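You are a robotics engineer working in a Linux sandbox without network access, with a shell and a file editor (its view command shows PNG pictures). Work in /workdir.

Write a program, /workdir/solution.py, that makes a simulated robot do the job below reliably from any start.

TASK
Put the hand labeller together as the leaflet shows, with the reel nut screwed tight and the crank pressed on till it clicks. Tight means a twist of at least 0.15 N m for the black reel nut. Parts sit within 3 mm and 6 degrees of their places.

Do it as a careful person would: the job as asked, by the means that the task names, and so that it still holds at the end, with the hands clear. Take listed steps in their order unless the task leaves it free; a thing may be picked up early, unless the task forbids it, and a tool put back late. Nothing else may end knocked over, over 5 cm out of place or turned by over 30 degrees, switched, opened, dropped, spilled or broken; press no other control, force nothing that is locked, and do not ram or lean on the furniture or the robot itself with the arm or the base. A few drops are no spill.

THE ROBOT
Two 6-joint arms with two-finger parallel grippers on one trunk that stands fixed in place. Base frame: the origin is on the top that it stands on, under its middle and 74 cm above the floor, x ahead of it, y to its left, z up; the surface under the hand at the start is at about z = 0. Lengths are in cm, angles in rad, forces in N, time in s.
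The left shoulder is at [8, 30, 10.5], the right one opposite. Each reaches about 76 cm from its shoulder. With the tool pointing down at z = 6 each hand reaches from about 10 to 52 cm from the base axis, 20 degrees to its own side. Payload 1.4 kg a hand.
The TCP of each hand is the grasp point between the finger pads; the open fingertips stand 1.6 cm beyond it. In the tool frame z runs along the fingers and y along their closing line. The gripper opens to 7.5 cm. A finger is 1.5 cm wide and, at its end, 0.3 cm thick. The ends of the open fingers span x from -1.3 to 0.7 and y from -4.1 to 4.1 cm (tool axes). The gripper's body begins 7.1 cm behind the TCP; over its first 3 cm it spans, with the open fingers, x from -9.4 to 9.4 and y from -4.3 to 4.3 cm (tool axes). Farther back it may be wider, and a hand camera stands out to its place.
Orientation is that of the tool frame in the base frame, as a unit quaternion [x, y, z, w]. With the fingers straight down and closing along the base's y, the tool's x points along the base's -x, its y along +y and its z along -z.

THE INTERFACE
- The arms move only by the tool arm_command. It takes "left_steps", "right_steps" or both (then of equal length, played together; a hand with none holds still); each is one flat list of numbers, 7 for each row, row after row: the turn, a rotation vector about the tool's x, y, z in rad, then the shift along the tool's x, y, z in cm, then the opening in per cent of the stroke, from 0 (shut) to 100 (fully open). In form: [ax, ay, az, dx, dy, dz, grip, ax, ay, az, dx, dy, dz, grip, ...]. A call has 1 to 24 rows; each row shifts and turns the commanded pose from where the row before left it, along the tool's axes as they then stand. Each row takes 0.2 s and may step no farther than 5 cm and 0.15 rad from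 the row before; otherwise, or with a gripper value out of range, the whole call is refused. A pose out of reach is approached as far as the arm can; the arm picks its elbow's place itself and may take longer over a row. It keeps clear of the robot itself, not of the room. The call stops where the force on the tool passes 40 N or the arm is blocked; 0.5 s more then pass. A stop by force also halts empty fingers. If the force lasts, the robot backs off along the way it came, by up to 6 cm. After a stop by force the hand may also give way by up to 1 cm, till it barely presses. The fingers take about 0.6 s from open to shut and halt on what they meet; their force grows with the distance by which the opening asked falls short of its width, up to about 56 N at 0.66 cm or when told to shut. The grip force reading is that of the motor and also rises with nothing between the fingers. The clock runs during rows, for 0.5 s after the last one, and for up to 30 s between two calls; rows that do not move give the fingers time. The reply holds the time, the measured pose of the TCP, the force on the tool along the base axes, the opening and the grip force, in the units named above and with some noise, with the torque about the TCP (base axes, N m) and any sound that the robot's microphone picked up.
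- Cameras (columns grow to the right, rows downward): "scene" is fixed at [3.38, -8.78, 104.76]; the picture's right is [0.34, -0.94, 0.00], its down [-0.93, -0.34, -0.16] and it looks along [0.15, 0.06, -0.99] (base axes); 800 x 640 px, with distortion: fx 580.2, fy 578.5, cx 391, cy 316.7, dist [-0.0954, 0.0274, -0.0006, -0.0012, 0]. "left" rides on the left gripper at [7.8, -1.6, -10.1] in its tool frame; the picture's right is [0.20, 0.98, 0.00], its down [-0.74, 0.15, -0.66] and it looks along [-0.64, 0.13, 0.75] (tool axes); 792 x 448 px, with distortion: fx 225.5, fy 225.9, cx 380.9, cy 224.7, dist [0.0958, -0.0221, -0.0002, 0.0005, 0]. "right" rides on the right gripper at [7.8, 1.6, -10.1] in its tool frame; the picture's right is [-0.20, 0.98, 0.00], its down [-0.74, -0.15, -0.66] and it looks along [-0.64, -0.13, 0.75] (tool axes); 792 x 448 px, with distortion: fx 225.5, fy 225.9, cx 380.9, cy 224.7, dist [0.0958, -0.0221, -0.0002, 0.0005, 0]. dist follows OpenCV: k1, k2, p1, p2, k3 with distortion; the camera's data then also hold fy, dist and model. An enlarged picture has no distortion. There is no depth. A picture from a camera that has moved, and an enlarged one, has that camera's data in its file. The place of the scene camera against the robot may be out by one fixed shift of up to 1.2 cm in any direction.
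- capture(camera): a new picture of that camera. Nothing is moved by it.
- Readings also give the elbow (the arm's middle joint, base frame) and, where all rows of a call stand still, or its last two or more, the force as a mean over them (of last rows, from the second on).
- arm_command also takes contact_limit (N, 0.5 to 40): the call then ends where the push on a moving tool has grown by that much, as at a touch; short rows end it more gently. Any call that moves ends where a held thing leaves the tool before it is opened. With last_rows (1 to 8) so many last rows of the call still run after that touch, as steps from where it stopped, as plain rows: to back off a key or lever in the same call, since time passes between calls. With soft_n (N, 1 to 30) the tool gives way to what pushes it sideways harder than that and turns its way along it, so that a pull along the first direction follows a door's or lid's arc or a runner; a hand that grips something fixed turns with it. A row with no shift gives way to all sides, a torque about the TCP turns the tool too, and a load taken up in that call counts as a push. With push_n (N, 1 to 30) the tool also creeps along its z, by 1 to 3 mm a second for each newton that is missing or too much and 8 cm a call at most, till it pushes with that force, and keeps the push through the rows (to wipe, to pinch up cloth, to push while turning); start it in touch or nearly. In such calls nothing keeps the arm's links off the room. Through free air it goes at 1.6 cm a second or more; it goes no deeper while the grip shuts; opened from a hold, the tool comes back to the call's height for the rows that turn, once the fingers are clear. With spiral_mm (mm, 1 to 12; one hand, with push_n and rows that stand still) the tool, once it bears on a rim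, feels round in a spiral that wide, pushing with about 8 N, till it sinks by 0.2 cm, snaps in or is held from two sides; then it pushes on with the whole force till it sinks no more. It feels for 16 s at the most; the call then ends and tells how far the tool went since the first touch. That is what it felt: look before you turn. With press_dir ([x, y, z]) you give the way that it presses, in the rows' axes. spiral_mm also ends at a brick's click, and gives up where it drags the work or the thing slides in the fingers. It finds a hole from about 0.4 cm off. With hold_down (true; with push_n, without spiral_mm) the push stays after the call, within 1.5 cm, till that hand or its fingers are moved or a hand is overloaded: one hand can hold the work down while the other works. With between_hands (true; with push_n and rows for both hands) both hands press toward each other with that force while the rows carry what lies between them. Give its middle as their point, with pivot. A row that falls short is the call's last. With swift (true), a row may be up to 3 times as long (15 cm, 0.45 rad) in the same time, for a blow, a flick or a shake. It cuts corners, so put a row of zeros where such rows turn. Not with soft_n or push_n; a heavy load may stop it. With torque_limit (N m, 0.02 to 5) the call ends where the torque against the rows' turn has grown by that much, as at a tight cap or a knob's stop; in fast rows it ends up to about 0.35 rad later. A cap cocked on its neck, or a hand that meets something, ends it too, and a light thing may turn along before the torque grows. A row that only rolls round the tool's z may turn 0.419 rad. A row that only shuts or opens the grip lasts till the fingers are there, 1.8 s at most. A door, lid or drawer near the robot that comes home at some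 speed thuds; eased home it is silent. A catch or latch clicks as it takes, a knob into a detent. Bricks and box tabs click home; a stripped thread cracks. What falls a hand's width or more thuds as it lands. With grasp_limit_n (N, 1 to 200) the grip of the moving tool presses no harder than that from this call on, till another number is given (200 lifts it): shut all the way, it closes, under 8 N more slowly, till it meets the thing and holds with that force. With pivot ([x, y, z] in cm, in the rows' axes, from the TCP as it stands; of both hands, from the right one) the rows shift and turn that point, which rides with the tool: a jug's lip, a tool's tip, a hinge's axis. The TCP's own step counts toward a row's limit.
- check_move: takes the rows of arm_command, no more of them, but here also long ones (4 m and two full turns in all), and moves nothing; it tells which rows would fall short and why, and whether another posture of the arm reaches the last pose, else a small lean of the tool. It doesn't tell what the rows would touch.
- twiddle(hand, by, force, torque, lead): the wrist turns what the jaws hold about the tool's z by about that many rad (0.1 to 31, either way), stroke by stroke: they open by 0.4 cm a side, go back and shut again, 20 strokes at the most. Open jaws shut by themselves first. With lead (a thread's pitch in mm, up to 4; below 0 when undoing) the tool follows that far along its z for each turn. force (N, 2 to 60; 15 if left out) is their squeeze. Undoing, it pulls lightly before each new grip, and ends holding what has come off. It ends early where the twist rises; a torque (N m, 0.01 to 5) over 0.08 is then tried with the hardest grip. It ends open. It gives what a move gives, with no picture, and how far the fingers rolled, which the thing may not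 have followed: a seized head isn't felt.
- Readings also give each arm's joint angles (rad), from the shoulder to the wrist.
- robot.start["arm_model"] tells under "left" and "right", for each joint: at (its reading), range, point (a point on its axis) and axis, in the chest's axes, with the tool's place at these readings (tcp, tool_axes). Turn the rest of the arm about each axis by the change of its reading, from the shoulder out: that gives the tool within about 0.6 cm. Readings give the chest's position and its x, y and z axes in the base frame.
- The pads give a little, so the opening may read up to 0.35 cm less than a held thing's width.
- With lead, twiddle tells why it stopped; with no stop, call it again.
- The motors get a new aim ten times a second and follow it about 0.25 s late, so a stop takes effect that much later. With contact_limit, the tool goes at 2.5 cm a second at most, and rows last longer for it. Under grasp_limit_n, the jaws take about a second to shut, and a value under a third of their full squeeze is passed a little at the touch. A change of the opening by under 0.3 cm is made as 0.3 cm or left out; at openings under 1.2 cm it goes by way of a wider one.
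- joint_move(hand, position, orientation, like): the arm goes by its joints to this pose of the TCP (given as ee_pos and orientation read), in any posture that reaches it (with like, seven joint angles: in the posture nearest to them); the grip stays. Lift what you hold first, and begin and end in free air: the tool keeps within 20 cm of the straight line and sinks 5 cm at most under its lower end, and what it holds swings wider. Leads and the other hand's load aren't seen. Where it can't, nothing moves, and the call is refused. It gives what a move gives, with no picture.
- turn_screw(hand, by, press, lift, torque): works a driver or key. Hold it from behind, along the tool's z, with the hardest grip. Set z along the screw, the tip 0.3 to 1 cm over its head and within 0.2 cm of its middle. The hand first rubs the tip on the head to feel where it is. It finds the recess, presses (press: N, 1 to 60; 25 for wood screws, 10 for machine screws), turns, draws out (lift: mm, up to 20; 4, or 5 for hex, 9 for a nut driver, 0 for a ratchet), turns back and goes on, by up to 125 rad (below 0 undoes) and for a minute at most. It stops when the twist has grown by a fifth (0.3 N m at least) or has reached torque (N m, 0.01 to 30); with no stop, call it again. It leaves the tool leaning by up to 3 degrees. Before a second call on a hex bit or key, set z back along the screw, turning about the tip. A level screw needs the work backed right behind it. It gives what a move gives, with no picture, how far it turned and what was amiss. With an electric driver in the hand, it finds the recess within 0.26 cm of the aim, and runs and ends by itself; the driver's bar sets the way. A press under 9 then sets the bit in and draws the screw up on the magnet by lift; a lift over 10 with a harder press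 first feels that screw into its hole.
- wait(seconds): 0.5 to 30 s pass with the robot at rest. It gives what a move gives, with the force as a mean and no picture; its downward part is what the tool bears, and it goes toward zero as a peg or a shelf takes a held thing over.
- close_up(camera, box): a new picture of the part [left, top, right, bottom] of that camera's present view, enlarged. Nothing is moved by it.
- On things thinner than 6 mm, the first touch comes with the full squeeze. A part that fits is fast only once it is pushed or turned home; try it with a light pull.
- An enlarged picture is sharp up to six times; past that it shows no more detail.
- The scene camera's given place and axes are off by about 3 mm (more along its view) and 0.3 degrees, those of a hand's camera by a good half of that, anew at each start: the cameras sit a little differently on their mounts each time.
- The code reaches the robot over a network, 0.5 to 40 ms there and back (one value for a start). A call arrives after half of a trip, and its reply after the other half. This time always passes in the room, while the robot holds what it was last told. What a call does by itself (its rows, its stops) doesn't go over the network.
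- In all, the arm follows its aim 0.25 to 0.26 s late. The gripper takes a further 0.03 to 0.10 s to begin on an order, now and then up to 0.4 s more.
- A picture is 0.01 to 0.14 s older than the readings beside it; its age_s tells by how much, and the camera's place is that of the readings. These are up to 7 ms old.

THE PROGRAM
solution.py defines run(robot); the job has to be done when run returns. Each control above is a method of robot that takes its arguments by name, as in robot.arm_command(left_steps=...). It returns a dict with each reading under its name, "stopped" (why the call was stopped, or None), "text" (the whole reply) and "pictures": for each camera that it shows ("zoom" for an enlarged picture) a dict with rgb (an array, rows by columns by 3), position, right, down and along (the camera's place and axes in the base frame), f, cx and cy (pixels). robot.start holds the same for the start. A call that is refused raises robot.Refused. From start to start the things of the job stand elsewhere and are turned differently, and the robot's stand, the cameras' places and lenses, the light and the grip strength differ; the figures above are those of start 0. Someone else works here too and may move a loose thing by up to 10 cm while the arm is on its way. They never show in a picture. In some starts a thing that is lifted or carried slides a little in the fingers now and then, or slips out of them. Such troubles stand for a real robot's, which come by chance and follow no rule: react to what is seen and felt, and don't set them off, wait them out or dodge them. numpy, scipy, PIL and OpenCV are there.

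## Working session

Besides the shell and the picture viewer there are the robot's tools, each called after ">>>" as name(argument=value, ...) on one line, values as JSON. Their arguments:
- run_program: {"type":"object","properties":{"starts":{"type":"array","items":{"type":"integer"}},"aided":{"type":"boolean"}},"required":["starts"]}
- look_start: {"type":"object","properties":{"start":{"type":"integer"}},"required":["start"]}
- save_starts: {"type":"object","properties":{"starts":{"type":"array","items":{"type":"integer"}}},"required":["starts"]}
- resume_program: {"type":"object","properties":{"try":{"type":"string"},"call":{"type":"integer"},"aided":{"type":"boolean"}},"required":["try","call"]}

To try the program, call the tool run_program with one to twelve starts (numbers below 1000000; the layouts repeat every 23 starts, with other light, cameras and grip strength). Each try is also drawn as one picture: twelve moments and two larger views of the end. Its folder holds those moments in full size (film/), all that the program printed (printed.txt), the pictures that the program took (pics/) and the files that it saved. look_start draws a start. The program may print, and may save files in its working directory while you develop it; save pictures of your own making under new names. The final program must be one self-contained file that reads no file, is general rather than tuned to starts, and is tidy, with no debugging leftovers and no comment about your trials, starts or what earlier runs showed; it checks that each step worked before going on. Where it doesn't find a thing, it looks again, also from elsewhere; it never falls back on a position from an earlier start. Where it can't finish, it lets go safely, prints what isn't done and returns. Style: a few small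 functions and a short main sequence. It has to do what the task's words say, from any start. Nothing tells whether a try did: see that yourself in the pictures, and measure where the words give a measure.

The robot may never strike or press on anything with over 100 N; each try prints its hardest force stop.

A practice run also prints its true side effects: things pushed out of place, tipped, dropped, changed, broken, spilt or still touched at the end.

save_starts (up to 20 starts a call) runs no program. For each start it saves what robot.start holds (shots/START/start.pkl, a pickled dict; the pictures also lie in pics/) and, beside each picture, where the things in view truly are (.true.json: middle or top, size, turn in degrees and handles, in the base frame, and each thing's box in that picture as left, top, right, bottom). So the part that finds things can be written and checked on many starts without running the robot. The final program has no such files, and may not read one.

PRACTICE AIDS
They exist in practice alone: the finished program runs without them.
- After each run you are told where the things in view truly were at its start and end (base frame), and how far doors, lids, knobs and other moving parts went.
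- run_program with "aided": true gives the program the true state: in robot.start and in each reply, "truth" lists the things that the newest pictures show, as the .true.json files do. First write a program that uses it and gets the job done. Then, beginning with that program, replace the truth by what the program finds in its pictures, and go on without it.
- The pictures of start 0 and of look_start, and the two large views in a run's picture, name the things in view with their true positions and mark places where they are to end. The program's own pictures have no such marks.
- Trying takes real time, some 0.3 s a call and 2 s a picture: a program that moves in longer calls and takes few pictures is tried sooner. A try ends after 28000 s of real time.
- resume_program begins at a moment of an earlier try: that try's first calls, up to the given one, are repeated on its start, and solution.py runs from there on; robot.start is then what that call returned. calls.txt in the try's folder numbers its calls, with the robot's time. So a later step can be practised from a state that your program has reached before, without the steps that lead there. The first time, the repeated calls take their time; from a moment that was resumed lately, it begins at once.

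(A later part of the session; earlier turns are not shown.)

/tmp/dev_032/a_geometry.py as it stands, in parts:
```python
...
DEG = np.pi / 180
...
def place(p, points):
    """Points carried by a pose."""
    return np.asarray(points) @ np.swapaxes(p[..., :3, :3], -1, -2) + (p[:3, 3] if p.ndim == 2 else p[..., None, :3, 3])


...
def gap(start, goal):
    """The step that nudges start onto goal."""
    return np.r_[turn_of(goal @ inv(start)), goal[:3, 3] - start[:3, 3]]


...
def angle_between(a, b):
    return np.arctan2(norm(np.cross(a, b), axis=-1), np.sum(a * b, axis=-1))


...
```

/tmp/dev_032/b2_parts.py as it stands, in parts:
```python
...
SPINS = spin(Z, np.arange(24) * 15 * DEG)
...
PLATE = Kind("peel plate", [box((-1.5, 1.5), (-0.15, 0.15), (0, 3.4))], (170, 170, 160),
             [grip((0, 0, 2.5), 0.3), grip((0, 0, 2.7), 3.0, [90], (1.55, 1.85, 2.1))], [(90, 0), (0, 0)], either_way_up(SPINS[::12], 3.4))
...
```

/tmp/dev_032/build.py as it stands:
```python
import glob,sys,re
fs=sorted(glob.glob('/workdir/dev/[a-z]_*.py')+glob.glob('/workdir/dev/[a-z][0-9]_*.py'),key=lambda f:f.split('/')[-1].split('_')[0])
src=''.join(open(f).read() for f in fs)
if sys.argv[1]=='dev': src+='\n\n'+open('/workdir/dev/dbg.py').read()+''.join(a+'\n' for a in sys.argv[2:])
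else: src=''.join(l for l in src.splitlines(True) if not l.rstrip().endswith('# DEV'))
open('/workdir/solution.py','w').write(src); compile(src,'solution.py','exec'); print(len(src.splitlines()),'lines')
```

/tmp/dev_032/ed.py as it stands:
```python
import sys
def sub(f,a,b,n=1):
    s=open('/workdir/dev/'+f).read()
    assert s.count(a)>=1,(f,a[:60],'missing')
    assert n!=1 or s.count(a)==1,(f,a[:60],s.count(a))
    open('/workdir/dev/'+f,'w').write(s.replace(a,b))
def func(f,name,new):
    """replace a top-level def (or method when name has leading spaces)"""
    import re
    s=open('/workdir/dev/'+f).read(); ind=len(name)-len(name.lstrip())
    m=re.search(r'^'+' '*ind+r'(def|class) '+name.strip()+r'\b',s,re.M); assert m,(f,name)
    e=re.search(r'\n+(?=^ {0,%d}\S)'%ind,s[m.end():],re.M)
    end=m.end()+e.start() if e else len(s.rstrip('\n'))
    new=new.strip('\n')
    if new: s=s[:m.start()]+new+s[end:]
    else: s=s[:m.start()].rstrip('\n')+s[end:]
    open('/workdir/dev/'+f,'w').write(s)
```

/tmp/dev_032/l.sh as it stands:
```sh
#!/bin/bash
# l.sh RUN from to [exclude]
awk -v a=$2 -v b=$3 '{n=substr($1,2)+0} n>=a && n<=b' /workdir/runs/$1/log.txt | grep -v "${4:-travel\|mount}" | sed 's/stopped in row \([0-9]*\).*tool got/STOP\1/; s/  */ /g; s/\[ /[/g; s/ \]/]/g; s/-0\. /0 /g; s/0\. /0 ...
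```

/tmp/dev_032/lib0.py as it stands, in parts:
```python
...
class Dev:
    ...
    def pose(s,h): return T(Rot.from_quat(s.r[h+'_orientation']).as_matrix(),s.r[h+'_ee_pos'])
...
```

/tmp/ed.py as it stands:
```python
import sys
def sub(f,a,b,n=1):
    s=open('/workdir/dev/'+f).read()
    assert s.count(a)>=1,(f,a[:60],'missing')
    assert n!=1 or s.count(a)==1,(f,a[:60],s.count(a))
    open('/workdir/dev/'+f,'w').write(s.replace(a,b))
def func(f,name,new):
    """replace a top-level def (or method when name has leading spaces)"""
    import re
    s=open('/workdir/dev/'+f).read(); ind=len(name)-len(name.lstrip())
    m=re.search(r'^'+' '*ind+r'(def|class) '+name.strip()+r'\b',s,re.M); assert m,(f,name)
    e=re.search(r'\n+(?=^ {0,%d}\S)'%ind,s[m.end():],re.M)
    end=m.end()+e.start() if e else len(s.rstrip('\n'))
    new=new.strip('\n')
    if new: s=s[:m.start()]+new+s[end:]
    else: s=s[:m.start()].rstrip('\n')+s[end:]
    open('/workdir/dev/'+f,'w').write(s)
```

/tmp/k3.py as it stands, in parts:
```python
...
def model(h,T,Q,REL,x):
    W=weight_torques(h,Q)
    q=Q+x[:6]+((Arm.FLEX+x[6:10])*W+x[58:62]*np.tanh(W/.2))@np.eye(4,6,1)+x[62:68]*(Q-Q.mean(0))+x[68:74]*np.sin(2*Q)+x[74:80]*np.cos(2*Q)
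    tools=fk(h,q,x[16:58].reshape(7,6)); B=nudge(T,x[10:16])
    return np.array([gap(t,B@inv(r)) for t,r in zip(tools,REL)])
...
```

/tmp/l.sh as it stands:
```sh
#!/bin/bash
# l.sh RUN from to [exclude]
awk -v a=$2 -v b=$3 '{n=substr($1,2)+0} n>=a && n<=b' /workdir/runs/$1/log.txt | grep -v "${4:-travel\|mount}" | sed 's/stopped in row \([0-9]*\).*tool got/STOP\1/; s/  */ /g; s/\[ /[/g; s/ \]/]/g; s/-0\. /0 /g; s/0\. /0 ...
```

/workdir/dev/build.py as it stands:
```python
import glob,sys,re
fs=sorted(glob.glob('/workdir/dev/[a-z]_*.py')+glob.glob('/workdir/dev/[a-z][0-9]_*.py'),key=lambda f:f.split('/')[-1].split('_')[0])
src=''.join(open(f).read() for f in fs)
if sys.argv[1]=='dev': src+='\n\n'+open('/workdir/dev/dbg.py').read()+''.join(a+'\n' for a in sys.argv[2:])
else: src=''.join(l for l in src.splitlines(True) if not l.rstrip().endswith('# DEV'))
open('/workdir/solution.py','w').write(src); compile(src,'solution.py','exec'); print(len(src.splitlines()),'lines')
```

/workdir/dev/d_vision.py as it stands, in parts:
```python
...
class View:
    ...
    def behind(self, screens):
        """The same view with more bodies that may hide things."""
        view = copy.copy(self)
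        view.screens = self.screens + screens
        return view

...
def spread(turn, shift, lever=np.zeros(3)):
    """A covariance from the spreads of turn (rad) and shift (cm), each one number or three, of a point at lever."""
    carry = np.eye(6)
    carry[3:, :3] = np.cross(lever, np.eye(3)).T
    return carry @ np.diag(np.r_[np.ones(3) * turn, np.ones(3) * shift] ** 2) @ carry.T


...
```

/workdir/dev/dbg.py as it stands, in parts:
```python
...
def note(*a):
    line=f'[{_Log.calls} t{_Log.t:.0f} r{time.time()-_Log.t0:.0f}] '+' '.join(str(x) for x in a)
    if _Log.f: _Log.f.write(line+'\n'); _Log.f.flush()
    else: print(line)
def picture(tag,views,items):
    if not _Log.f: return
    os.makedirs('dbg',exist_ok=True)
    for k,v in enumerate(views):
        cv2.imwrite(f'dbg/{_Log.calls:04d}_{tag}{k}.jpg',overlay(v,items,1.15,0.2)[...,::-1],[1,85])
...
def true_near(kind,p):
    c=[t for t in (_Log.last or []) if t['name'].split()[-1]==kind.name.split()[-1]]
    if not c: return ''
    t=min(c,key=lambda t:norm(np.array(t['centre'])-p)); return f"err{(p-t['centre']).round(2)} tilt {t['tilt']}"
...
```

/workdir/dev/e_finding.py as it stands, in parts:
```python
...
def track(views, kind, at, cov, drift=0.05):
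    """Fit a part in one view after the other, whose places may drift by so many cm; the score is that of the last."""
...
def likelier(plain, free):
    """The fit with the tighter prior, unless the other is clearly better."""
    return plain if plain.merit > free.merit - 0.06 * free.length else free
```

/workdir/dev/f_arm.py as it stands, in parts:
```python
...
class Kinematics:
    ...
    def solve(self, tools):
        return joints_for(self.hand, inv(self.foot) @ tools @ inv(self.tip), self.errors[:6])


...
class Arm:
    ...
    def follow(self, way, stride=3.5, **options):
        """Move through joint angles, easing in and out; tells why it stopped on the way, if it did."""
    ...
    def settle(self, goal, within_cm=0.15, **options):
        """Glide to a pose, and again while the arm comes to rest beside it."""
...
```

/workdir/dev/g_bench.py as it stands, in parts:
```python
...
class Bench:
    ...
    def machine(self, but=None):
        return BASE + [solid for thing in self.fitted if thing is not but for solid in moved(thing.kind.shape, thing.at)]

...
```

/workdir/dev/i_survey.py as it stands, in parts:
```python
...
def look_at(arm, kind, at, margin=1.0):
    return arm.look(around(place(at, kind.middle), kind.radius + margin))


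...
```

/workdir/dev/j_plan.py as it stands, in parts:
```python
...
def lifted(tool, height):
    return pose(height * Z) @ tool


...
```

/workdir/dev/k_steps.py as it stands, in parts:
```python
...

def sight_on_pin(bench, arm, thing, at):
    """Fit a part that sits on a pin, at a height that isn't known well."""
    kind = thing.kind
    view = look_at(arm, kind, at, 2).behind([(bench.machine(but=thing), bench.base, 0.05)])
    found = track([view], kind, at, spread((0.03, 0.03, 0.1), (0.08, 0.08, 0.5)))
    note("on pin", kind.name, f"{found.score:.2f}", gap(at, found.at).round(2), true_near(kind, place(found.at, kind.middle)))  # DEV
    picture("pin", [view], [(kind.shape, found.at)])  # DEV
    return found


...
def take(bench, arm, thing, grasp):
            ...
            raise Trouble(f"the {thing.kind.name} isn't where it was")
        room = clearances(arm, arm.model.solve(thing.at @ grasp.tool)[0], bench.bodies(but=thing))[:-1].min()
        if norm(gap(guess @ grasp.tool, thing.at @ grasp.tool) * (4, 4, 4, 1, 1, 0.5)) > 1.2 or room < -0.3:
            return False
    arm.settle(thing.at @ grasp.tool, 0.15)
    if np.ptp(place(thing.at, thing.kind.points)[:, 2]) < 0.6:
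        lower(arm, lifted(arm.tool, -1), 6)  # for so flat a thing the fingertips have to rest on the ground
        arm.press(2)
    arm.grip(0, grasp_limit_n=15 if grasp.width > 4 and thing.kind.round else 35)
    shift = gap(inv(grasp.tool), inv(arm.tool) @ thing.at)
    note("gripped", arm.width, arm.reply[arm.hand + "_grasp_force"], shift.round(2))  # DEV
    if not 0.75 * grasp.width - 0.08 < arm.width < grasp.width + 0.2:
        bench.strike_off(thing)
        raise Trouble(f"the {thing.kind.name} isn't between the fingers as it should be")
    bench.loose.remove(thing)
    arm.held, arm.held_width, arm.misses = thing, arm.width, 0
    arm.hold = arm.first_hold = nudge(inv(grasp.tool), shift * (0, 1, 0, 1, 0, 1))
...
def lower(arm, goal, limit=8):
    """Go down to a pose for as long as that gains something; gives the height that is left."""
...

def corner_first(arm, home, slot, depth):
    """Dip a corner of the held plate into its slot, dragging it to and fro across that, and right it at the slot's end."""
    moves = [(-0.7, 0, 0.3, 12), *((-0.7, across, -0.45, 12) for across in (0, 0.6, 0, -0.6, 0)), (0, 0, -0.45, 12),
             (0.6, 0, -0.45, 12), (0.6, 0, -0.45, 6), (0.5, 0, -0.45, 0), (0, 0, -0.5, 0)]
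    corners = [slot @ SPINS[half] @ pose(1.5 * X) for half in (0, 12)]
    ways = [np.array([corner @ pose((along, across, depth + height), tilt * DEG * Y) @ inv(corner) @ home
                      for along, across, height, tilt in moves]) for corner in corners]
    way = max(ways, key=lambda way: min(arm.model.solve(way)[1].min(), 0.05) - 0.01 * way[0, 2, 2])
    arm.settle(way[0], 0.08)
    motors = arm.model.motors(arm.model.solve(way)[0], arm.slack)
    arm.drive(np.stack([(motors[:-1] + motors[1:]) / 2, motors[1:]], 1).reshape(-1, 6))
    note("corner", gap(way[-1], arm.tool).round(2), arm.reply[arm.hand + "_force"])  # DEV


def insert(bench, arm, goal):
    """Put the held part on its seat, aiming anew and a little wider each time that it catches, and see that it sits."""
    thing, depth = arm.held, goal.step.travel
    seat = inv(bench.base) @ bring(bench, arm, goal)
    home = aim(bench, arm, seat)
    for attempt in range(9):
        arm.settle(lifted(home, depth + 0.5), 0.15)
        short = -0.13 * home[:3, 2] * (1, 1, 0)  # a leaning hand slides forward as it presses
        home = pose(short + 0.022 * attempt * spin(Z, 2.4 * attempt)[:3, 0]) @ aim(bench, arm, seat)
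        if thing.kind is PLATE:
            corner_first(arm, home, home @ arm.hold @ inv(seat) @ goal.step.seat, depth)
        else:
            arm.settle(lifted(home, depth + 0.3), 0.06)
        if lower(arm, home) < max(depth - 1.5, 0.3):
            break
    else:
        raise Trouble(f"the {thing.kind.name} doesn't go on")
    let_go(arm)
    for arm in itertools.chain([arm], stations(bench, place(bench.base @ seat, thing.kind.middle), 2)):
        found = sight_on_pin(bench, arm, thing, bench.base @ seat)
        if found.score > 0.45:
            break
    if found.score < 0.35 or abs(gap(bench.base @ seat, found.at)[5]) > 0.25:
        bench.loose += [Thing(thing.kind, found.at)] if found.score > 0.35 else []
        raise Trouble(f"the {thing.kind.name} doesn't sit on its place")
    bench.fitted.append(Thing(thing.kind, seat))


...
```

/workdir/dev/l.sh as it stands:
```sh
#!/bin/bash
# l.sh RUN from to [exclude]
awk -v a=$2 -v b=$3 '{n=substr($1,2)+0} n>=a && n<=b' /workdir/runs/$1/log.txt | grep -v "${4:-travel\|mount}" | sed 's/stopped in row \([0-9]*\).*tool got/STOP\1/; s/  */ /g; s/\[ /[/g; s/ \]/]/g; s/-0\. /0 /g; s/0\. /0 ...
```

>>> run_program(starts=[13,2,17], aided=true)

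```text
start 13: the program ran to its end; ended at 491 s after 382 calls; force stops 0; side effects: none; picture: runs/034_start13/film.png
truly, at the start (base frame, cm): labeller base middle [33.0, -7.0, 4.3], turned -90.0 degrees; grey reel hub middle [48.3, 23.3, 2.1], turned 34.0 degrees; ampoule label roll middle [34.5, 11.5, 1.9], turned -90.0 degrees; red reel cover middle [26.1, 26.8, 1.4], turned 172.0 degrees; white guide roller middle [9.9, 6.8, 1.4], turned 21.0 degrees; white guide roller middle [20.7, -27.4, 2.2], turned -123.0 degrees; steel peel plate middle [46.0, -13.0, 2.5], turned -90.0 degrees; blue take-up spool middle [50.7, -41.2, 2.0], turned 44.0 degrees; black drive drum middle [45.2, -20.3, 2.8], turned 26.0 degrees; orange ampoule nest middle [27.7, -35.9, 1.6], turned 89.0 degrees; black reel nut middle [47.8, 6.4, 1.5], turned -49.0 degrees; crank middle [32.3, -26.7, 1.8], turned 170.0 degrees; labeller work board middle [35.0, -7.0, 1.0], turned -90.0 degrees; labeller leaflet middle [62.4, -7.4, 13.3], turned -91.0 degrees; red tape gun middle [24.9, 68.5, 2.9], turned 0.0 degrees
truly, at the end (base frame, cm): labeller base middle [33.0, -7.0, 4.3], turned -90.0 degrees; grey reel hub middle [48.3, 23.3, 2.1], turned 34.0 degrees; ampoule label roll middle [34.5, 11.5, 1.9], turned -90.0 degrees; red reel cover middle [26.1, 26.8, 1.4], turned 172.0 degrees; white guide roller middle [9.9, 6.8, 1.4], turned 21.0 degrees; white guide roller middle [20.7, -27.4, 2.2], turned -123.0 degrees; steel peel plate middle [29.0, -10.5, 4.0], turned -90.0 degrees; blue take-up spool middle [50.8, -41.2, 2.0], turned 44.0 degrees; black drive drum middle [45.2, -20.3, 2.8], turned 26.0 degrees; orange ampoule nest middle [27.7,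 -35.9, 1.6], turned 89.0 degrees; black reel nut middle [47.8, 6.4, 1.5], turned -49.0 degrees; crank middle [32.3, -26.7, 1.8], turned 170.0 degrees; red tape gun middle [24.9, 68.5, 2.9], turned 0.0 degrees

start 2: the program ran to its end; ended at 492 s after 392 calls; force stops 0; side effects: none; picture: runs/034_start2/film.png
truly, at the start (base frame, cm): labeller base middle [33.0, -2.0, 4.3], turned -90.0 degrees; grey reel hub middle [38.6, 25.9, 2.1], turned -172.0 degrees; ampoule label roll middle [47.0, -0.8, 1.9], turned -79.0 degrees; red reel cover middle [24.4, 20.2, 1.5], turned -164.0 degrees; white guide roller middle [20.1, 2.5, 2.2], turned -68.0 degrees; white guide roller middle [11.7, -15.9, 1.4], turned -165.0 degrees; steel peel plate middle [46.0, -8.0, 2.5], turned -90.0 degrees; blue take-up spool middle [48.6, -31.6, 2.3], turned 80.0 degrees; black drive drum middle [48.1, -16.5, 2.8], turned -91.0 degrees; orange ampoule nest middle [25.7, -23.6, 1.6], turned 125.0 degrees; black reel nut middle [49.8, 12.5, 1.5], turned 106.0 degrees; crank middle [40.5, -31.2, 1.8], turned -155.0 degrees; labeller work board middle [35.0, -2.0, 1.0], turned -90.0 degrees; labeller leaflet middle [62.5, -2.0, 13.3], turned -90.0 degrees
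truly, at the end (base frame, cm): labeller base middle [32.9, -2.0, 4.3], turned -90.0 degrees; grey reel hub middle [38.6, 25.9, 2.1], turned -172.0 degrees; ampoule label roll middle [47.0, -0.8, 1.9], turned -79.0 degrees; red reel cover middle [24.4, 20.2, 1.5], turned -164.0 degrees; white guide roller middle [20.1, 2.5, 2.2], turned -68.0 degrees; white guide roller middle [11.7, -15.9, 1.4], turned -165.0 degrees; steel peel plate middle [28.9, -5.6, 4.0], turned -90.0 degrees; blue take-up spool middle [48.5, -31.6, 2.3], turned 80.0 degrees; black drive drum middle [48.1, -16.5, 2.8], turned -91.0 degrees; orange ampoule nest middle [31.7, -6.0, 4.5], turned -125.0 degrees; black reel nut middle [49.8, 12.5, 1.5], turned 106.0 degrees; crank middle [40.4, -31.2, 1.8], turned -155.0 degrees
Trouble: the peel plate isn't where it was
Trouble: the peel plate doesn't sit on its place

start 17: the program ran to its end; ended at 271 s after 201 calls; force stops 0; side effects: none; picture: runs/034_start17/film.png
truly, at the start (base frame, cm): labeller base middle [33.0, 8.0, 4.3], turned -90.0 degrees; grey reel hub middle [48.3, 37.2, 2.1], turned 176.0 degrees; ampoule label roll middle [34.5, 26.5, 1.9], turned -90.0 degrees; red reel cover middle [14.5, 6.2, 0.7], turned -51.0 degrees; white guide roller middle [13.3, 29.5, 1.4], turned -113.0 degrees; white guide roller middle [17.3, -2.8, 1.4], turned 53.0 degrees; steel peel plate middle [46.0, 2.0, 2.5], turned -90.0 degrees; blue take-up spool middle [47.5, -17.1, 2.3], turned -114.0 degrees; black drive drum middle [48.4, 20.3, 2.8], turned 114.0 degrees; orange ampoule nest middle [29.2, -20.3, 1.6], turned -145.0 degrees; black reel nut middle [46.7, 28.9, 1.5], turned 34.0 degrees; crank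 middle [37.7, -16.0, 1.8], turned 112.0 degrees; labeller work board middle [35.0, 8.0, 1.0], turned -90.0 degrees; labeller leaflet middle [62.5, 8.0, 13.3], turned -90.0 degrees
truly, at the end (base frame, cm): labeller base middle [33.0, 8.0, 4.3], turned -90.0 degrees; grey reel hub middle [48.3, 37.2, 2.1], turned 176.0 degrees; ampoule label roll middle [34.5, 26.5, 1.9], turned -90.0 degrees; red reel cover middle [14.5, 6.2, 0.7], turned -51.0 degrees; white guide roller middle [13.3, 29.5, 1.4], turned -113.0 degrees; white guide roller middle [17.3, -2.8, 1.4], turned 53.0 degrees; steel peel plate middle [29.0, 4.4, 4.0], turned -90.0 degrees; blue take-up spool middle [47.5, -17.1, 2.3], turned -114.0 degrees; black drive drum middle [48.4, 20.3, 2.8], turned 114.0 degrees; orange ampoule nest middle [29.2, -20.3, 1.6], turned -145.0 degrees; black reel nut middle [46.7, 28.9, 1.5], turned 34.0 degrees; crank middle [37.7, -16.0, 1.8], turned 112.0 degrees
```

```bash
cd /workdir && python3 dev/summ.py 034; for s in 13 2 17; do echo "== $s"; grep -h " corner \|TROUBLE\| plan " runs/034_start$s/log.txt | sed 's/  */ /g; s/ r[0-9]*\]/]/' | cut -c1-100; done; /tmp/l.sh 034_start2 0 130 "travel\|mount\|sight\|park\|errors" 170 | head -50
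```

```text
034_start13 [382 t491 r588  | 36 plate 2.2r l20...d.d.d.d.d.d.d.d.D.53 | 130 plate 2.2l l38...D.65 | 155 plate 1.5r l10...d.d.d.d.d.D.66 | 225 plate 1.8l l30FF.D.64 | 258 plate 1.1r l10...d.d.d.d.d.d.d.D.68 | 350 plate 2.0l l20F..DeD.68
034_start17 [200 t269 r281  | 36 plate 2.4l l30F..D.65 | 59 plate 0.9l l10...D.67 | 85 plate 1.6r l10..FD.67 | 117 plate 1.6l l30F..D.71 | 145 plate 1.4r l20F..D.64 | 171 plate 1.0l l10F..D.68
034_start2 [392 t492 r594  | 34 plate 2.2r l20...d.D.50 | 69 plate 1.2l l10 [74 the peel plate isn't where it was] | 126 plate 6.9r l59ddF..dFDeDe.22.19.54 [188 the peel plate doesn't sit on its place] | 196 plate 1.4r l10<rest> | 198 plate 1.4l l10FFFd.57 | 225 plate 2.7l l45F..DeD.72 | 258 plate 1.5r l10...D.69 | 289 plate 1.2l l20...DeD.70 | 319 plate 1.8r l20...d.d.D.66 | 361 plate 1.4l l20...D.70
== 13
[36 t61] plan peel plate cost 2.2 right lean 20 grip 0.3 seat tilt 20
[61 t92] corner [-0. -0. -0. -0.01 0.1 0.37] [1.9, 2.8, -0.2]
[69 t102] corner [-0.01 0. -0.01 -0.02 -0.26 0.28] [-0.9, -1.2, 11.5]
[76 t111] corner [-0. -0.01 0. -0.14 0.09 0.27] [1.4, 0.5, 5.7]
[84 t121] corner [-0.01 -0.01 -0.01 -0.04 -0.13 0.31] [-0.3, -0.2, 9.8]
[93 t131] corner [-0.02 0. -0.01 -0.26 -0.51 0.32] [-1.0, -1.4, 9.7]
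[101 t141] corner [-0.01 -0.01 -0.01 -0.13 0.02 0.31] [0.3, 0.2, 9.2]
[110 t152] corner [-0.02 -0.01 -0.01 -0.09 -0.21 0.27] [-0.9, -1.5, 11.1]
[118 t162] corner [-0. -0. -0.01 -0.03 -0.24 0.28] [1.0, 1.5, 7.6]
[125 t171] corner [-0.01 0. -0.01 0. 0.02 -0.07] [2.1, 3.1, -0.1]
[130 t180] plan peel plate cost 2.2 left lean 38 grip 0.3 seat
[150 t205] corner [ 0.01 -0.01 -0. -0.08 -0.03 -0.14] [2.9, -3.1, -0.3]
[155 t214] plan peel plate cost 1.5 right lean 10 grip 0.3 seat
[177 t239] corner [-0.02 -0.01 -0.01 -0.2 -0.41 0.44] [1.2, 1.6, 9.6]
[185 t250] corner [-0.03 -0. -0.01 -0.1 -0.49 0.42] [1.4, 0.2, 11.2]
[192 t259] corner [-0.03 -0.01 -0.01 -0.04 -0.36 0.44] [1.3, 1.7, 7.0]
[202 t270] corner [-0.02 -0.01 -0.01 -0.24 -0.39 0.39] [0.0, 0.5, 11.4]
[210 t280] corner [-0.03 -0. -0.01 -0.07 -0.61 0.44] [0.4, 0.7, 11.4]
[220 t292] corner [-0.01 -0.01 -0. 0.04 0.1 0.18] [1.7, 2.0, 0.5]
[225 t301] plan peel plate cost 1.8 left lean 30 grip 0.3 seat
[253 t332] corner [-0. -0.01 0. 0.05 -0.06 0.01] [1.9, -4.4, 0.1]
[258 t341] plan peel plate cost 1.1 right lean 10 grip 0.3 seat
[286 t370] corner [-0.02 -0.01 -0. -0.1 -0.41 0.42] [0.6, 1.3, 11.3]
[295 t381] corner [-0.01 -0.01 -0.01 -0.09 -0.07 0.38] [0.9, 1.4, 8.5]
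[304 t392] corner [-0.02 -0.01 -0.01 -0.09 -0.26 0.32] [1.0, 0.4, 10.4]
[312 t402] corner [-0.03 -0.01 -0.01 -0.12 -0.37 0.41] [0.3, 0.2, 13.0]
[320 t412] corner [-0.03 -0. -0.01 -0.08 -0.54 0.41] [0.2, 0.3, 13.4]
[328 t422] corner [-0.03 -0.01 -0.01 -0.1 -0.42 0.38] [1.1, 1.0, 10.0]
[337 t433] corner [-0.02 -0.01 -0.01 0. -0.48 0.42] [0.7, 1.0, 8.0]
[345 t443] corner [ 0.01 -0.01 -0. 0.22 -0.01 0.1 ] [1.9, 3.0, 0.6]
[350 t452] plan peel plate cost 2.0 left lean 20 grip 0.3 seat
[371 t477] corner [ 0. -0.01 0.01 0.02 -0.12 -0.01] [2.0, -3.6, 0.5]
== 2
[34 t63] plan peel plate cost 2.2 right lean 20 grip 0.3 seat tilt 20
[56 t91] corner [-0. -0.01 -0.01 -0.09 -0.03 0.37] [0.7, 0.7, 8.5]
[64 t101] corner [-0.01 -0.01 -0.02 0.06 -0.21 0.31] [-2.4, -1.0, 10.8]
[69 t110] plan peel plate cost 1.2 left lean 10 grip 0.3 seat
[74 t117] TROUBLE the peel plate isn't where it was
[126 t147] plan peel plate cost 6.9 right lean 59 grip 3.0 seat tilt 32
[163 t208] corner [ 0.05 -0. -0.01 0.03 0.85 0.49] [11.2, 2.0, 8.3]
[177 t222] corner [ 0. -0.01 -0. 0. 0.15 0.25] [0.9, 2.6, 0.8]
[188 t237] TROUBLE the peel plate doesn't sit on its place
[196 t245] plan peel plate cost 1.4 right lean 10 grip 0.3 seat tilt 10
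[198 t250] plan peel plate cost 1.4 left lean 10 grip 0.3 seat tilt 25
[221 t283] corner [-0. -0. -0. -0. -0.08 0.3 ] [-2.0, 4.8, -1.6]
[225 t288] plan peel plate cost 2.7 left lean 45 grip 0.3 seat
[251 t315] corner [-0.01 -0. -0.01 -0.07 -0.2 0. ] [1.7, -3.1, -0.6]
[258 t326] plan peel plate cost 1.5 right lean 10 grip 0.3 seat
[284 t355] corner [-0.01 -0.01 -0. 0.1 0.03 0.11] [1.2, 3.0, -1.0]
[289 t364] plan peel plate cost 1.2 left lean 20 grip 0.3 seat
[312 t391] corner [-0. -0.01 0. -0.05 -0.1 -0.02] [2.9, -3.2, 0.8]
[319 t401] plan peel plate cost 1.8 right lean 20 grip 0.3 seat
[341 t426] corner [-0. 0. -0.01 -0.08 -0.1 0.39] [0.9, 0.1, 10.5]
[348 t435] corner [-0.01 -0.01 -0.01 -0.15 -0.1 0.42] [0.5, 0.4, 8.9]
[356 t445] corner [-0.01 -0.01 -0.01 0.06 0.17 -0.04] [3.1, 1.9, 0.9]
[361 t454] plan peel plate cost 1.4 left lean 20 grip 0.3 seat
[383 t479] corner [ 0. 0. -0. 0.02 -0.05 -0.12] [2.5, -3.1, -0.1]
== 17
[36 t62] plan peel plate cost 2.4 left lean 30 grip 0.3 seat tilt 31
[55 t88] corner [ 0.01 0. 0.01 -0.03 -0.24 -0.04] [2.6, -3.2, 0.3]
[59 t92] plan peel plate cost 0.9 left lean 10 grip 0.3 seat
[80 t115] corner [ 0.01 -0. 0. -0.12 -0.09 -0. ] [2.0, -3.5, 0.3]
[85 t123] plan peel plate cost 1.6 right lean 10 grip 0.3 seat
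[112 t153] corner [ 0.01 0.01 -0. 0.08 -0.02 0.16] [-2.6, -3.4, -1.0]
[117 t162] plan peel plate cost 1.6 left lean 30 grip 0.3 seat
[140 t189] corner [ 0.01 0.01 0. -0.05 -0.07 -0.04] [0.9, -2.7, -0.2]
[145 t197] plan peel plate cost 1.4 right lean 20 grip 0.3 seat
[166 t223] corner [-0.01 -0.01 -0.01 -0.01 0.03 -0.08] [2.8, 2.6, 0.8]
[171 t232] plan peel plate cost 1.0 left lean 10 grip 0.3 seat
[191 t257] corner [ 0. -0. 0. 0.01 -0.03 -0. ] [1.8, -3.5, -0.4]
[3 t8] board [33.93 -1.85 0.36] [-0.8 0.8 -90.3] 0.7
[3 t8] leaflet [-0.22 28.05 -0.03] [0 0 0.] 0.69
[5 t8] base [31.8 -1.91 1.12] [0.5 -0.2 -90.4] 0.62
[34 t63] plate 0.66 [0.13 -0.02 -0.] [-0.1 -0.2 -0.1] err[0.11 -0.02 -0.] tilt 0
[34 t63] changed 0.0
[34 t63] plan peel plate cost 2.2 right lean 20 grip 0.3 seat tilt 20
[36 t68] measure peel plate flat 0.64 free 0.65 seen 66 [45.98 -7.84 0.67] free-flat [0.01 0 0 0.01 0.11 -0.11] err[-0.01 0.16 -0.13] tilt 0
[36 t68] measure peel plate flat 0.64 free 0.65 seen 66 [45.99 -7.81 0.65] free-flat [0.02 0 0 0.03 0.26 -0.23] err[-0.01 0.19 -0.15] tilt 0
[38 t70] measure peel plate flat 0.57 free 0.57 seen 75 [46.01 -7.84 0.73] free-flat [0 0 0 0.01 0.08 -0.09] err[0.02 0.17 -0.07] tilt 0
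[42 t74] measure peel plate flat 0.57 free 0.51 seen 81 [46. -7.85 0.78] free-flat [0 0 0 0 0.05 -0.05] err[0 0.15 -0.02] tilt 0
[43 t76] gripped 0.21 58.8 [0 0.01 0.01 0.17 0 -0.09]
[45 t77] load plain 0.75 free 0.74 seen 66 w 0.23 plain [0 0 0 -0.02 0.01 -0.03] free [0 -0.01 0 -0.05 0.01 -0.04] err[-0.02 0.19 0.02] tilt 0
[48 t80] load plain 0.80 free 0.82 seen 53 w 0.23 plain [-0.01 0 0 -0.02 0.02 -0.02] free [-0.01 -0.01 0 -0.08 0.02 0.] err[0.01 0.1 -0.02] tilt 1
[51 t82] load plain 0.76 free 0.75 seen 62 w 0.23 plain [-0.01 0 0 -0.02 0.02 -0.02] free [-0.01 -0.01 0.01 -0.06 0.01 0.05] err[-0.02 0.15 -0.05] tilt 0
[56 t91] corner [0 -0.01 -0.01 -0.09 -0.03 0.37] [0.7, 0.7, 8.5]
[57 t92] down 8 True [0 0 0 -0.06 -0.01 0.97] [-2.5, -2.2, 0.0]
[60 t93] load plain 0.74 free 0.76 seen 63 w 0.23 plain [-0.01 0 0 -0.03 0.02 -0.03] free [-0.01 0.01 0 -0.05 0.02 0.03] err[-0.02 0.16 -0.02] tilt 0
[64 t101] corner [-0.01 -0.01 -0.02 0.06 -0.21 0.31] [-2.4, -1.0, 10.8]
[65 t102] down 8 False [0.03 0 0 0.09 0.57 0.02] [-1.4, -0.4, 12.1]
[68 t105] on pin peel plate 0.50 [0 -0.01 -0.07 0.02 -0.01 -0.13] err[-0.01 -0.29 -0.53] tilt 24
[69 t110] plan peel plate cost 1.2 left lean 10 grip 0.3 seat
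[71 t114] measure peel plate flat 0.30 free 0.51 seen 64 [29.31 -5.71 2.35] free-flat [0.02 -0.08 0 0.52 -0.5 0.09] err[0.18 -0.44 -0.35] tilt 24
[71 t114] measure peel plate flat 0.35 free 0.35 seen 45 [27.05 -3.83 2.44] free-flat [-0.05 -0.01 0.01 0 0 0.02] err[-1.94 -0.23 -1.96] tilt 24
[74 t117] measure peel plate flat 0.23 free 0.17 seen 73 [28.8 -5.18 2.28] free-flat [0.01 -0.08 -0.04 0.26 -0.43 0.04] err[-0.2 0.12 -0.42] tilt 24
[74 t117] TROUBLE the peel plate isn't where it was
[81 t126] base [33.01 -1.99 1.12] [0.6 -0.2 -89.9] 0.59
[83 t126] plate 0.38 [-0.59 -0.25 -0.02] [0.2 -1.7 -0.7] err[16.87 -1.96 -1.92] tilt 24
[83 t126] changed 0.8403694359441803
[84 t126] spot peel plate [30.25 -5.75] score 0.45 merit 6 rating 0.32 tilt 4 err[0 0.21 -0.52] tilt 24
[85 t126] spot peel plate [30.75 -53.25] score 0.04 merit -5 rating 0.00 tilt 2 err[2.62 -47.02 -2.68] tilt 24
[86 t126] spot peel plate [17.25 -50.] score 0.23 merit 2 rating 0.03 tilt 2 err[-12.62 -44.91 -2.71] tilt 24
[87 t126] spot peel plate [48.75 -9.5] score 0.41 merit 5 rating 0.25 tilt 92 err[19.42 -3.16 -3.65] tilt 24
[88 t126] spot peel plate [38.5 -31.] score 0.35 merit 4 rating 0.10 tilt 6 err[10.16 -26.31 -2.01] tilt 24
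[89 t126] spot peel plate [35.25 5.75] score 0.20 merit -0 rating 0.00 tilt 7 err[5.79 11.24 -0.43] tilt 24
[90 t126] spot peel plate [26.25 -24.75] score 0.52 merit 9 rating 0.35 tilt 94 err[-3.25 -18.38 -3.5] tilt 24
[91 t126] spot peel plate [12.25 -16.5] score 0.22 merit 0 rating 0.00 tilt 5 err[-17.11 -11.76 -2.7] tilt 24
[91 t126] search peel plate 0.38 None None
[93 t126] plate 0.28 [-0.04 -0.25 -0.02] [0.2 -0.3 -0.2] err[16.86 -2.55 -1.92] tilt 24
[93 t126] changed 0.8437432200185606
[94 t126] spot peel plate [30.25 -5.75] score 0.45 merit 6 rating 0.30 tilt 4 err[-0.02 0.21 -0.48] tilt 24
[95 t126] spot peel plate [30.75 -53.25] score 0.04 merit -5 rating 0.00 tilt 2 err[0.77 -47.98 -2.71] tilt 24
[96 t126] spot peel plate [17.25 -50.] score 0.29 merit 2 rating 0.05 tilt 83 err[-11.92 -46.55 -4.] tilt 24
[97 t126] spot peel plate [48.5 -9.5] score 0.44 merit 8 rating 0.37 tilt 93 err[19.39 -3.34 -3.62] tilt 24
[98 t126] spot peel plate [38.5 -31.] score 0.36 merit 4 rating 0.12 tilt 6 err[10.13 -26.3 -1.96] tilt 24
[99 t126] spot peel plate [35. 5.75] score 0.21 merit -0 rating 0.00 tilt 12 err[5.46 11.13 -0.46] tilt 24
[100 t126] spot peel plate [26.25 -24.75] score 0.52 merit 9 rating 0.36 tilt 94 err[-3.25 -18.38 -3.51] tilt 24
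[101 t126] spot peel plate [36.25 48.5] score 0.15 merit -3 rating 0.00 tilt 89 err[9.3 55.32 -4.14] tilt 24
[101 t126] search peel plate 0.38 None None
[103 t126] plate 0.4 [-0.59 -0.25 -0.02] [0.2 -1.9 -0.6] err[16.86 -1.96 -1.92] tilt 24
[103 t126] changed 0.8415984649322198
```

```bash
cd /workdir && cat > /tmp/e4.py <<'E'
exec(open('/workdir/dev/ed.py').read())
func('k_steps.py','corner_first','''
def corner_first(arm, home, slot, depth):
    """Dip a corner of the held plate into its slot, probing from side to side, and right it at the slot's end."""
    def tool(corner, along, across, height, tilt=18):
        return corner @ pose((along, across, depth + height), tilt * DEG * Y) @ inv(corner) @ home

    def ease(corner):
        tilted = tool(corner, 0, 0, 0)
        return min(arm.model.solve(tilted)[1], 0.08) - 0.01 * tilted[2, 2]

    corner = max(slot @ SPINS[::12] @ pose(1.5 * X), key=ease)
    for across in 0.06 * np.array([0, 1, -1, 2, -2, 3, -3, 0, 4, -4]):
        arm.settle(tool(corner, -0.6, across, 0.25), 0.12)
        if lower(arm, tool(corner, -0.6, across, -0.6), 6) < 0.25:
            across = (inv(corner) @ arm.tool @ inv(home) @ corner)[1, 3]
            way = [tool(corner, along, across, -0.55, tilt) for along, tilt in ((0.1, 14), (0.35, 8), (0.35, 0), (0, 0))]
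            arm.follow(arm.model.solve(np.array(way))[0], 0.25)
            note("corner", round(across, 2), gap(way[-1], arm.tool).round(2), arm.reply[arm.hand + "_force"])  # DEV
            return True
    return False
''')
sub('k_steps.py','''        if thing.kind is PLATE:
            corner_first(arm, home, home @ arm.hold @ inv(seat) @ goal.step.seat, depth)
        else:
            arm.settle(lifted(home, depth + 0.3), 0.06)
''','''        if thing.kind is not PLATE:
            arm.settle(lifted(home, depth + 0.3), 0.06)
        elif not corner_first(arm, home, home @ arm.hold @ inv(seat) @ goal.step.seat, depth):
            continue
''')
sub('k_steps.py','grasp_limit_n=15 if grasp.width > 4 and thing.kind.round else 35','grasp_limit_n=15 if grasp.width > 4 and thing.kind.round else 55 if grasp.width < 0.5 else 35')
func('k_steps.py','sight_on_pin','''
def sight_on_pin(bench, arm, thing, at, askew=False):
    """Fit a part that sits on a pin, at a height that isn't known well; with askew it may also sit askew."""
    kind = thing.kind
    view = look_at(arm, kind, at, 2).behind([(bench.machine(but=thing), bench.base, 0.05)])
    found = track([view], kind, at, spread((0.03, 0.03, 0.1), (0.08, 0.08, 0.5)))
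    note("on pin", kind.name, f"{found.score:.2f}", gap(at, found.at).round(2), true_near(kind, place(found.at, kind.middle)))  # DEV
    if askew:
        free = track([view], kind, at, spread(0.25, 0.4, at[:3, :3] @ kind.middle))
        note("askew", f"{free.score:.2f} merit {found.merit:.1f} {free.merit:.1f} length {free.length:.0f}", gap(at, free.at).round(2))  # DEV
        found = likelier(found, free)
    picture("pin", [view], [(kind.shape, found.at)])  # DEV
    return found
''')
sub('k_steps.py','''        found = sight_on_pin(bench, arm, thing, bench.base @ seat)
        if found.score > 0.45:
            break
    if found.score < 0.35 or abs(gap(bench.base @ seat, found.at)[5]) > 0.25:
''','''        found = sight_on_pin(bench, arm, thing, bench.base @ seat, askew=True)
        sits = abs(gap(bench.base @ seat, found.at)[5]) < 0.25 and angle_between(found.at[:3, 2], seat[:3, 2]) < 6 * DEG
        if sits and found.score > 0.55:
            break
    if found.score < 0.35 or not sits:
''')
E
python3 /tmp/e4.py && python3 dev/build.py dev "DO=['plates']" "SEARCH_ORDER=(PLATE,)"
```

```text
1997 lines
```

>>> run_program(starts=[13,2,12], aided=true)

```text
start 13: the program ran to its end; ended at 371 s after 304 calls; force stops 0; side effects: none; picture: runs/035_start13/film.png
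truly, at the start (base frame, cm): labeller base middle [33.0, -7.0, 4.3], turned -90.0 degrees; grey reel hub middle [48.3, 23.3, 2.1], turned 34.0 degrees; ampoule label roll middle [34.5, 11.5, 1.9], turned -90.0 degrees; red reel cover middle [26.1, 26.8, 1.4], turned 172.0 degrees; white guide roller middle [9.9, 6.8, 1.4], turned 21.0 degrees; white guide roller middle [20.7, -27.4, 2.2], turned -123.0 degrees; steel peel plate middle [46.0, -13.0, 2.5], turned -90.0 degrees; blue take-up spool middle [50.7, -41.2, 2.0], turned 44.0 degrees; black drive drum middle [45.2, -20.3, 2.8], turned 26.0 degrees; orange ampoule nest middle [27.7, -35.9, 1.6], turned 89.0 degrees; black reel nut middle [47.8, 6.4, 1.5], turned -49.0 degrees; crank middle [32.3, -26.7, 1.8], turned 170.0 degrees; labeller work board middle [35.0, -7.0, 1.0], turned -90.0 degrees; labeller leaflet middle [62.4, -7.4, 13.3], turned -91.0 degrees; red tape gun middle [24.9, 68.5, 2.9], turned 0.0 degrees
truly, at the end (base frame, cm): labeller base middle [33.0, -7.0, 4.3], turned -90.0 degrees; grey reel hub middle [48.3, 23.3, 2.1], turned 34.0 degrees; ampoule label roll middle [34.5, 11.5, 1.9], turned -90.0 degrees; red reel cover middle [26.1, 26.8, 1.4], turned 172.0 degrees; white guide roller middle [9.9, 6.8, 1.4], turned 21.0 degrees; white guide roller middle [20.7, -27.4, 2.2], turned -123.0 degrees; steel peel plate middle [29.0, -10.6, 4.0], turned -90.0 degrees; blue take-up spool middle [50.8, -41.2, 2.0], turned 44.0 degrees; black drive drum middle [45.2, -20.3, 2.8], turned 26.0 degrees; orange ampoule nest middle [27.7, -35.9, 1.6], turned 89.0 degrees; black reel nut middle [47.8, 6.4, 1.5], turned -49.0 degrees; crank middle [32.3, -26.7, 1.8], turned 170.0 degrees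; red tape gun middle [24.9, 68.5, 2.9], turned 0.0 degrees

start 2: the program ran to its end; ended at 309 s after 234 calls; force stops 0; side effects: none; picture: runs/035_start2/film.png
truly, at the start (base frame, cm): labeller base middle [33.0, -2.0, 4.3], turned -90.0 degrees; grey reel hub middle [38.6, 25.9, 2.1], turned -172.0 degrees; ampoule label roll middle [47.0, -0.8, 1.9], turned -79.0 degrees; red reel cover middle [24.4, 20.2, 1.5], turned -164.0 degrees; white guide roller middle [20.1, 2.5, 2.2], turned -68.0 degrees; white guide roller middle [11.7, -15.9, 1.4], turned -165.0 degrees; steel peel plate middle [46.0, -8.0, 2.5], turned -90.0 degrees; blue take-up spool middle [48.6, -31.6, 2.3], turned 80.0 degrees; black drive drum middle [48.1, -16.5, 2.8], turned -91.0 degrees; orange ampoule nest middle [25.7, -23.6, 1.6], turned 125.0 degrees; black reel nut middle [49.8, 12.5, 1.5], turned 106.0 degrees; crank middle [40.5, -31.2, 1.8], turned -155.0 degrees; labeller work board middle [35.0, -2.0, 1.0], turned -90.0 degrees; labeller leaflet middle [62.5, -2.0, 13.3], turned -90.0 degrees
truly, at the end (base frame, cm): labeller base middle [33.0, -2.0, 4.3], turned -90.0 degrees; grey reel hub middle [38.6, 25.9, 2.1], turned -172.0 degrees; ampoule label roll middle [47.0, -0.8, 1.9], turned -79.0 degrees; red reel cover middle [24.4, 20.2, 1.5], turned -164.0 degrees; white guide roller middle [20.1, 2.5, 2.2], turned -68.0 degrees; white guide roller middle [11.7, -15.9, 1.4], turned -165.0 degrees; steel peel plate middle [29.0, -5.6, 4.0], turned -90.0 degrees; blue take-up spool middle [48.6, -31.6, 2.3], turned 80.0 degrees; black drive drum middle [48.1, -16.5, 2.8], turned -91.0 degrees; orange ampoule nest middle [25.7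, -23.6, 1.6], turned 125.0 degrees; black reel nut middle [49.8, 12.5, 1.5], turned 106.0 degrees; crank middle [40.5, -31.2, 1.8], turned -155.0 degrees

start 12: the program ran to its end; ended at 351 s after 277 calls; force stops 0; side effects: none; picture: runs/035_start12/film.png
truly, at the start (base frame, cm): labeller base middle [33.0, -2.0, 4.3], turned -90.0 degrees; grey reel hub middle [47.8, 26.8, 2.1], turned 29.0 degrees; ampoule label roll middle [36.0, 17.9, 1.9], turned 41.0 degrees; red reel cover middle [17.2, 5.2, 1.2], turned 123.0 degrees; white guide roller middle [8.0, 15.1, 1.4], turned -167.0 degrees; white guide roller middle [26.7, -24.6, 2.2], turned -127.0 degrees; steel peel plate middle [46.0, -8.0, 2.5], turned -90.0 degrees; blue take-up spool middle [41.1, -30.2, 2.3], turned 167.0 degrees; black drive drum middle [45.8, -19.0, 2.8], turned -5.0 degrees; orange ampoule nest middle [13.9, -16.1, 0.8], turned 17.0 degrees; black reel nut middle [47.3, 3.5, 1.5], turned -160.0 degrees; crank middle [31.9, -32.6, 1.8], turned -62.0 degrees; labeller work board middle [35.0, -2.0, 1.0], turned -90.0 degrees; labeller leaflet middle [62.0, -5.0, 13.3], turned -91.0 degrees
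truly, at the end (base frame, cm): labeller base middle [33.0, -2.0, 4.3], turned -90.0 degrees; grey reel hub middle [47.8, 26.8, 2.1], turned 30.0 degrees; ampoule label roll middle [36.0, 17.9, 1.9], turned 41.0 degrees; red reel cover middle [17.2, 5.2, 1.2], turned 123.0 degrees; white guide roller middle [8.0, 15.1, 1.4], turned -167.0 degrees; white guide roller middle [26.7, -24.6, 2.2], turned -126.0 degrees; steel peel plate middle [29.0, -5.6, 4.0], turned -90.0 degrees; blue take-up spool middle [41.1, -30.2, 2.3], turned 167.0 degrees; black drive drum middle [45.8, -19.0, 2.8], turned -5.0 degrees; orange ampoule nest middle [13.9, -16.1, 0.8], turned 17.0 degrees; black reel nut middle [47.3, 3.5, 1.5], turned -160.0 degrees; crank middle [31.9, -32.6, 1.8], turned -62.0 degrees
```

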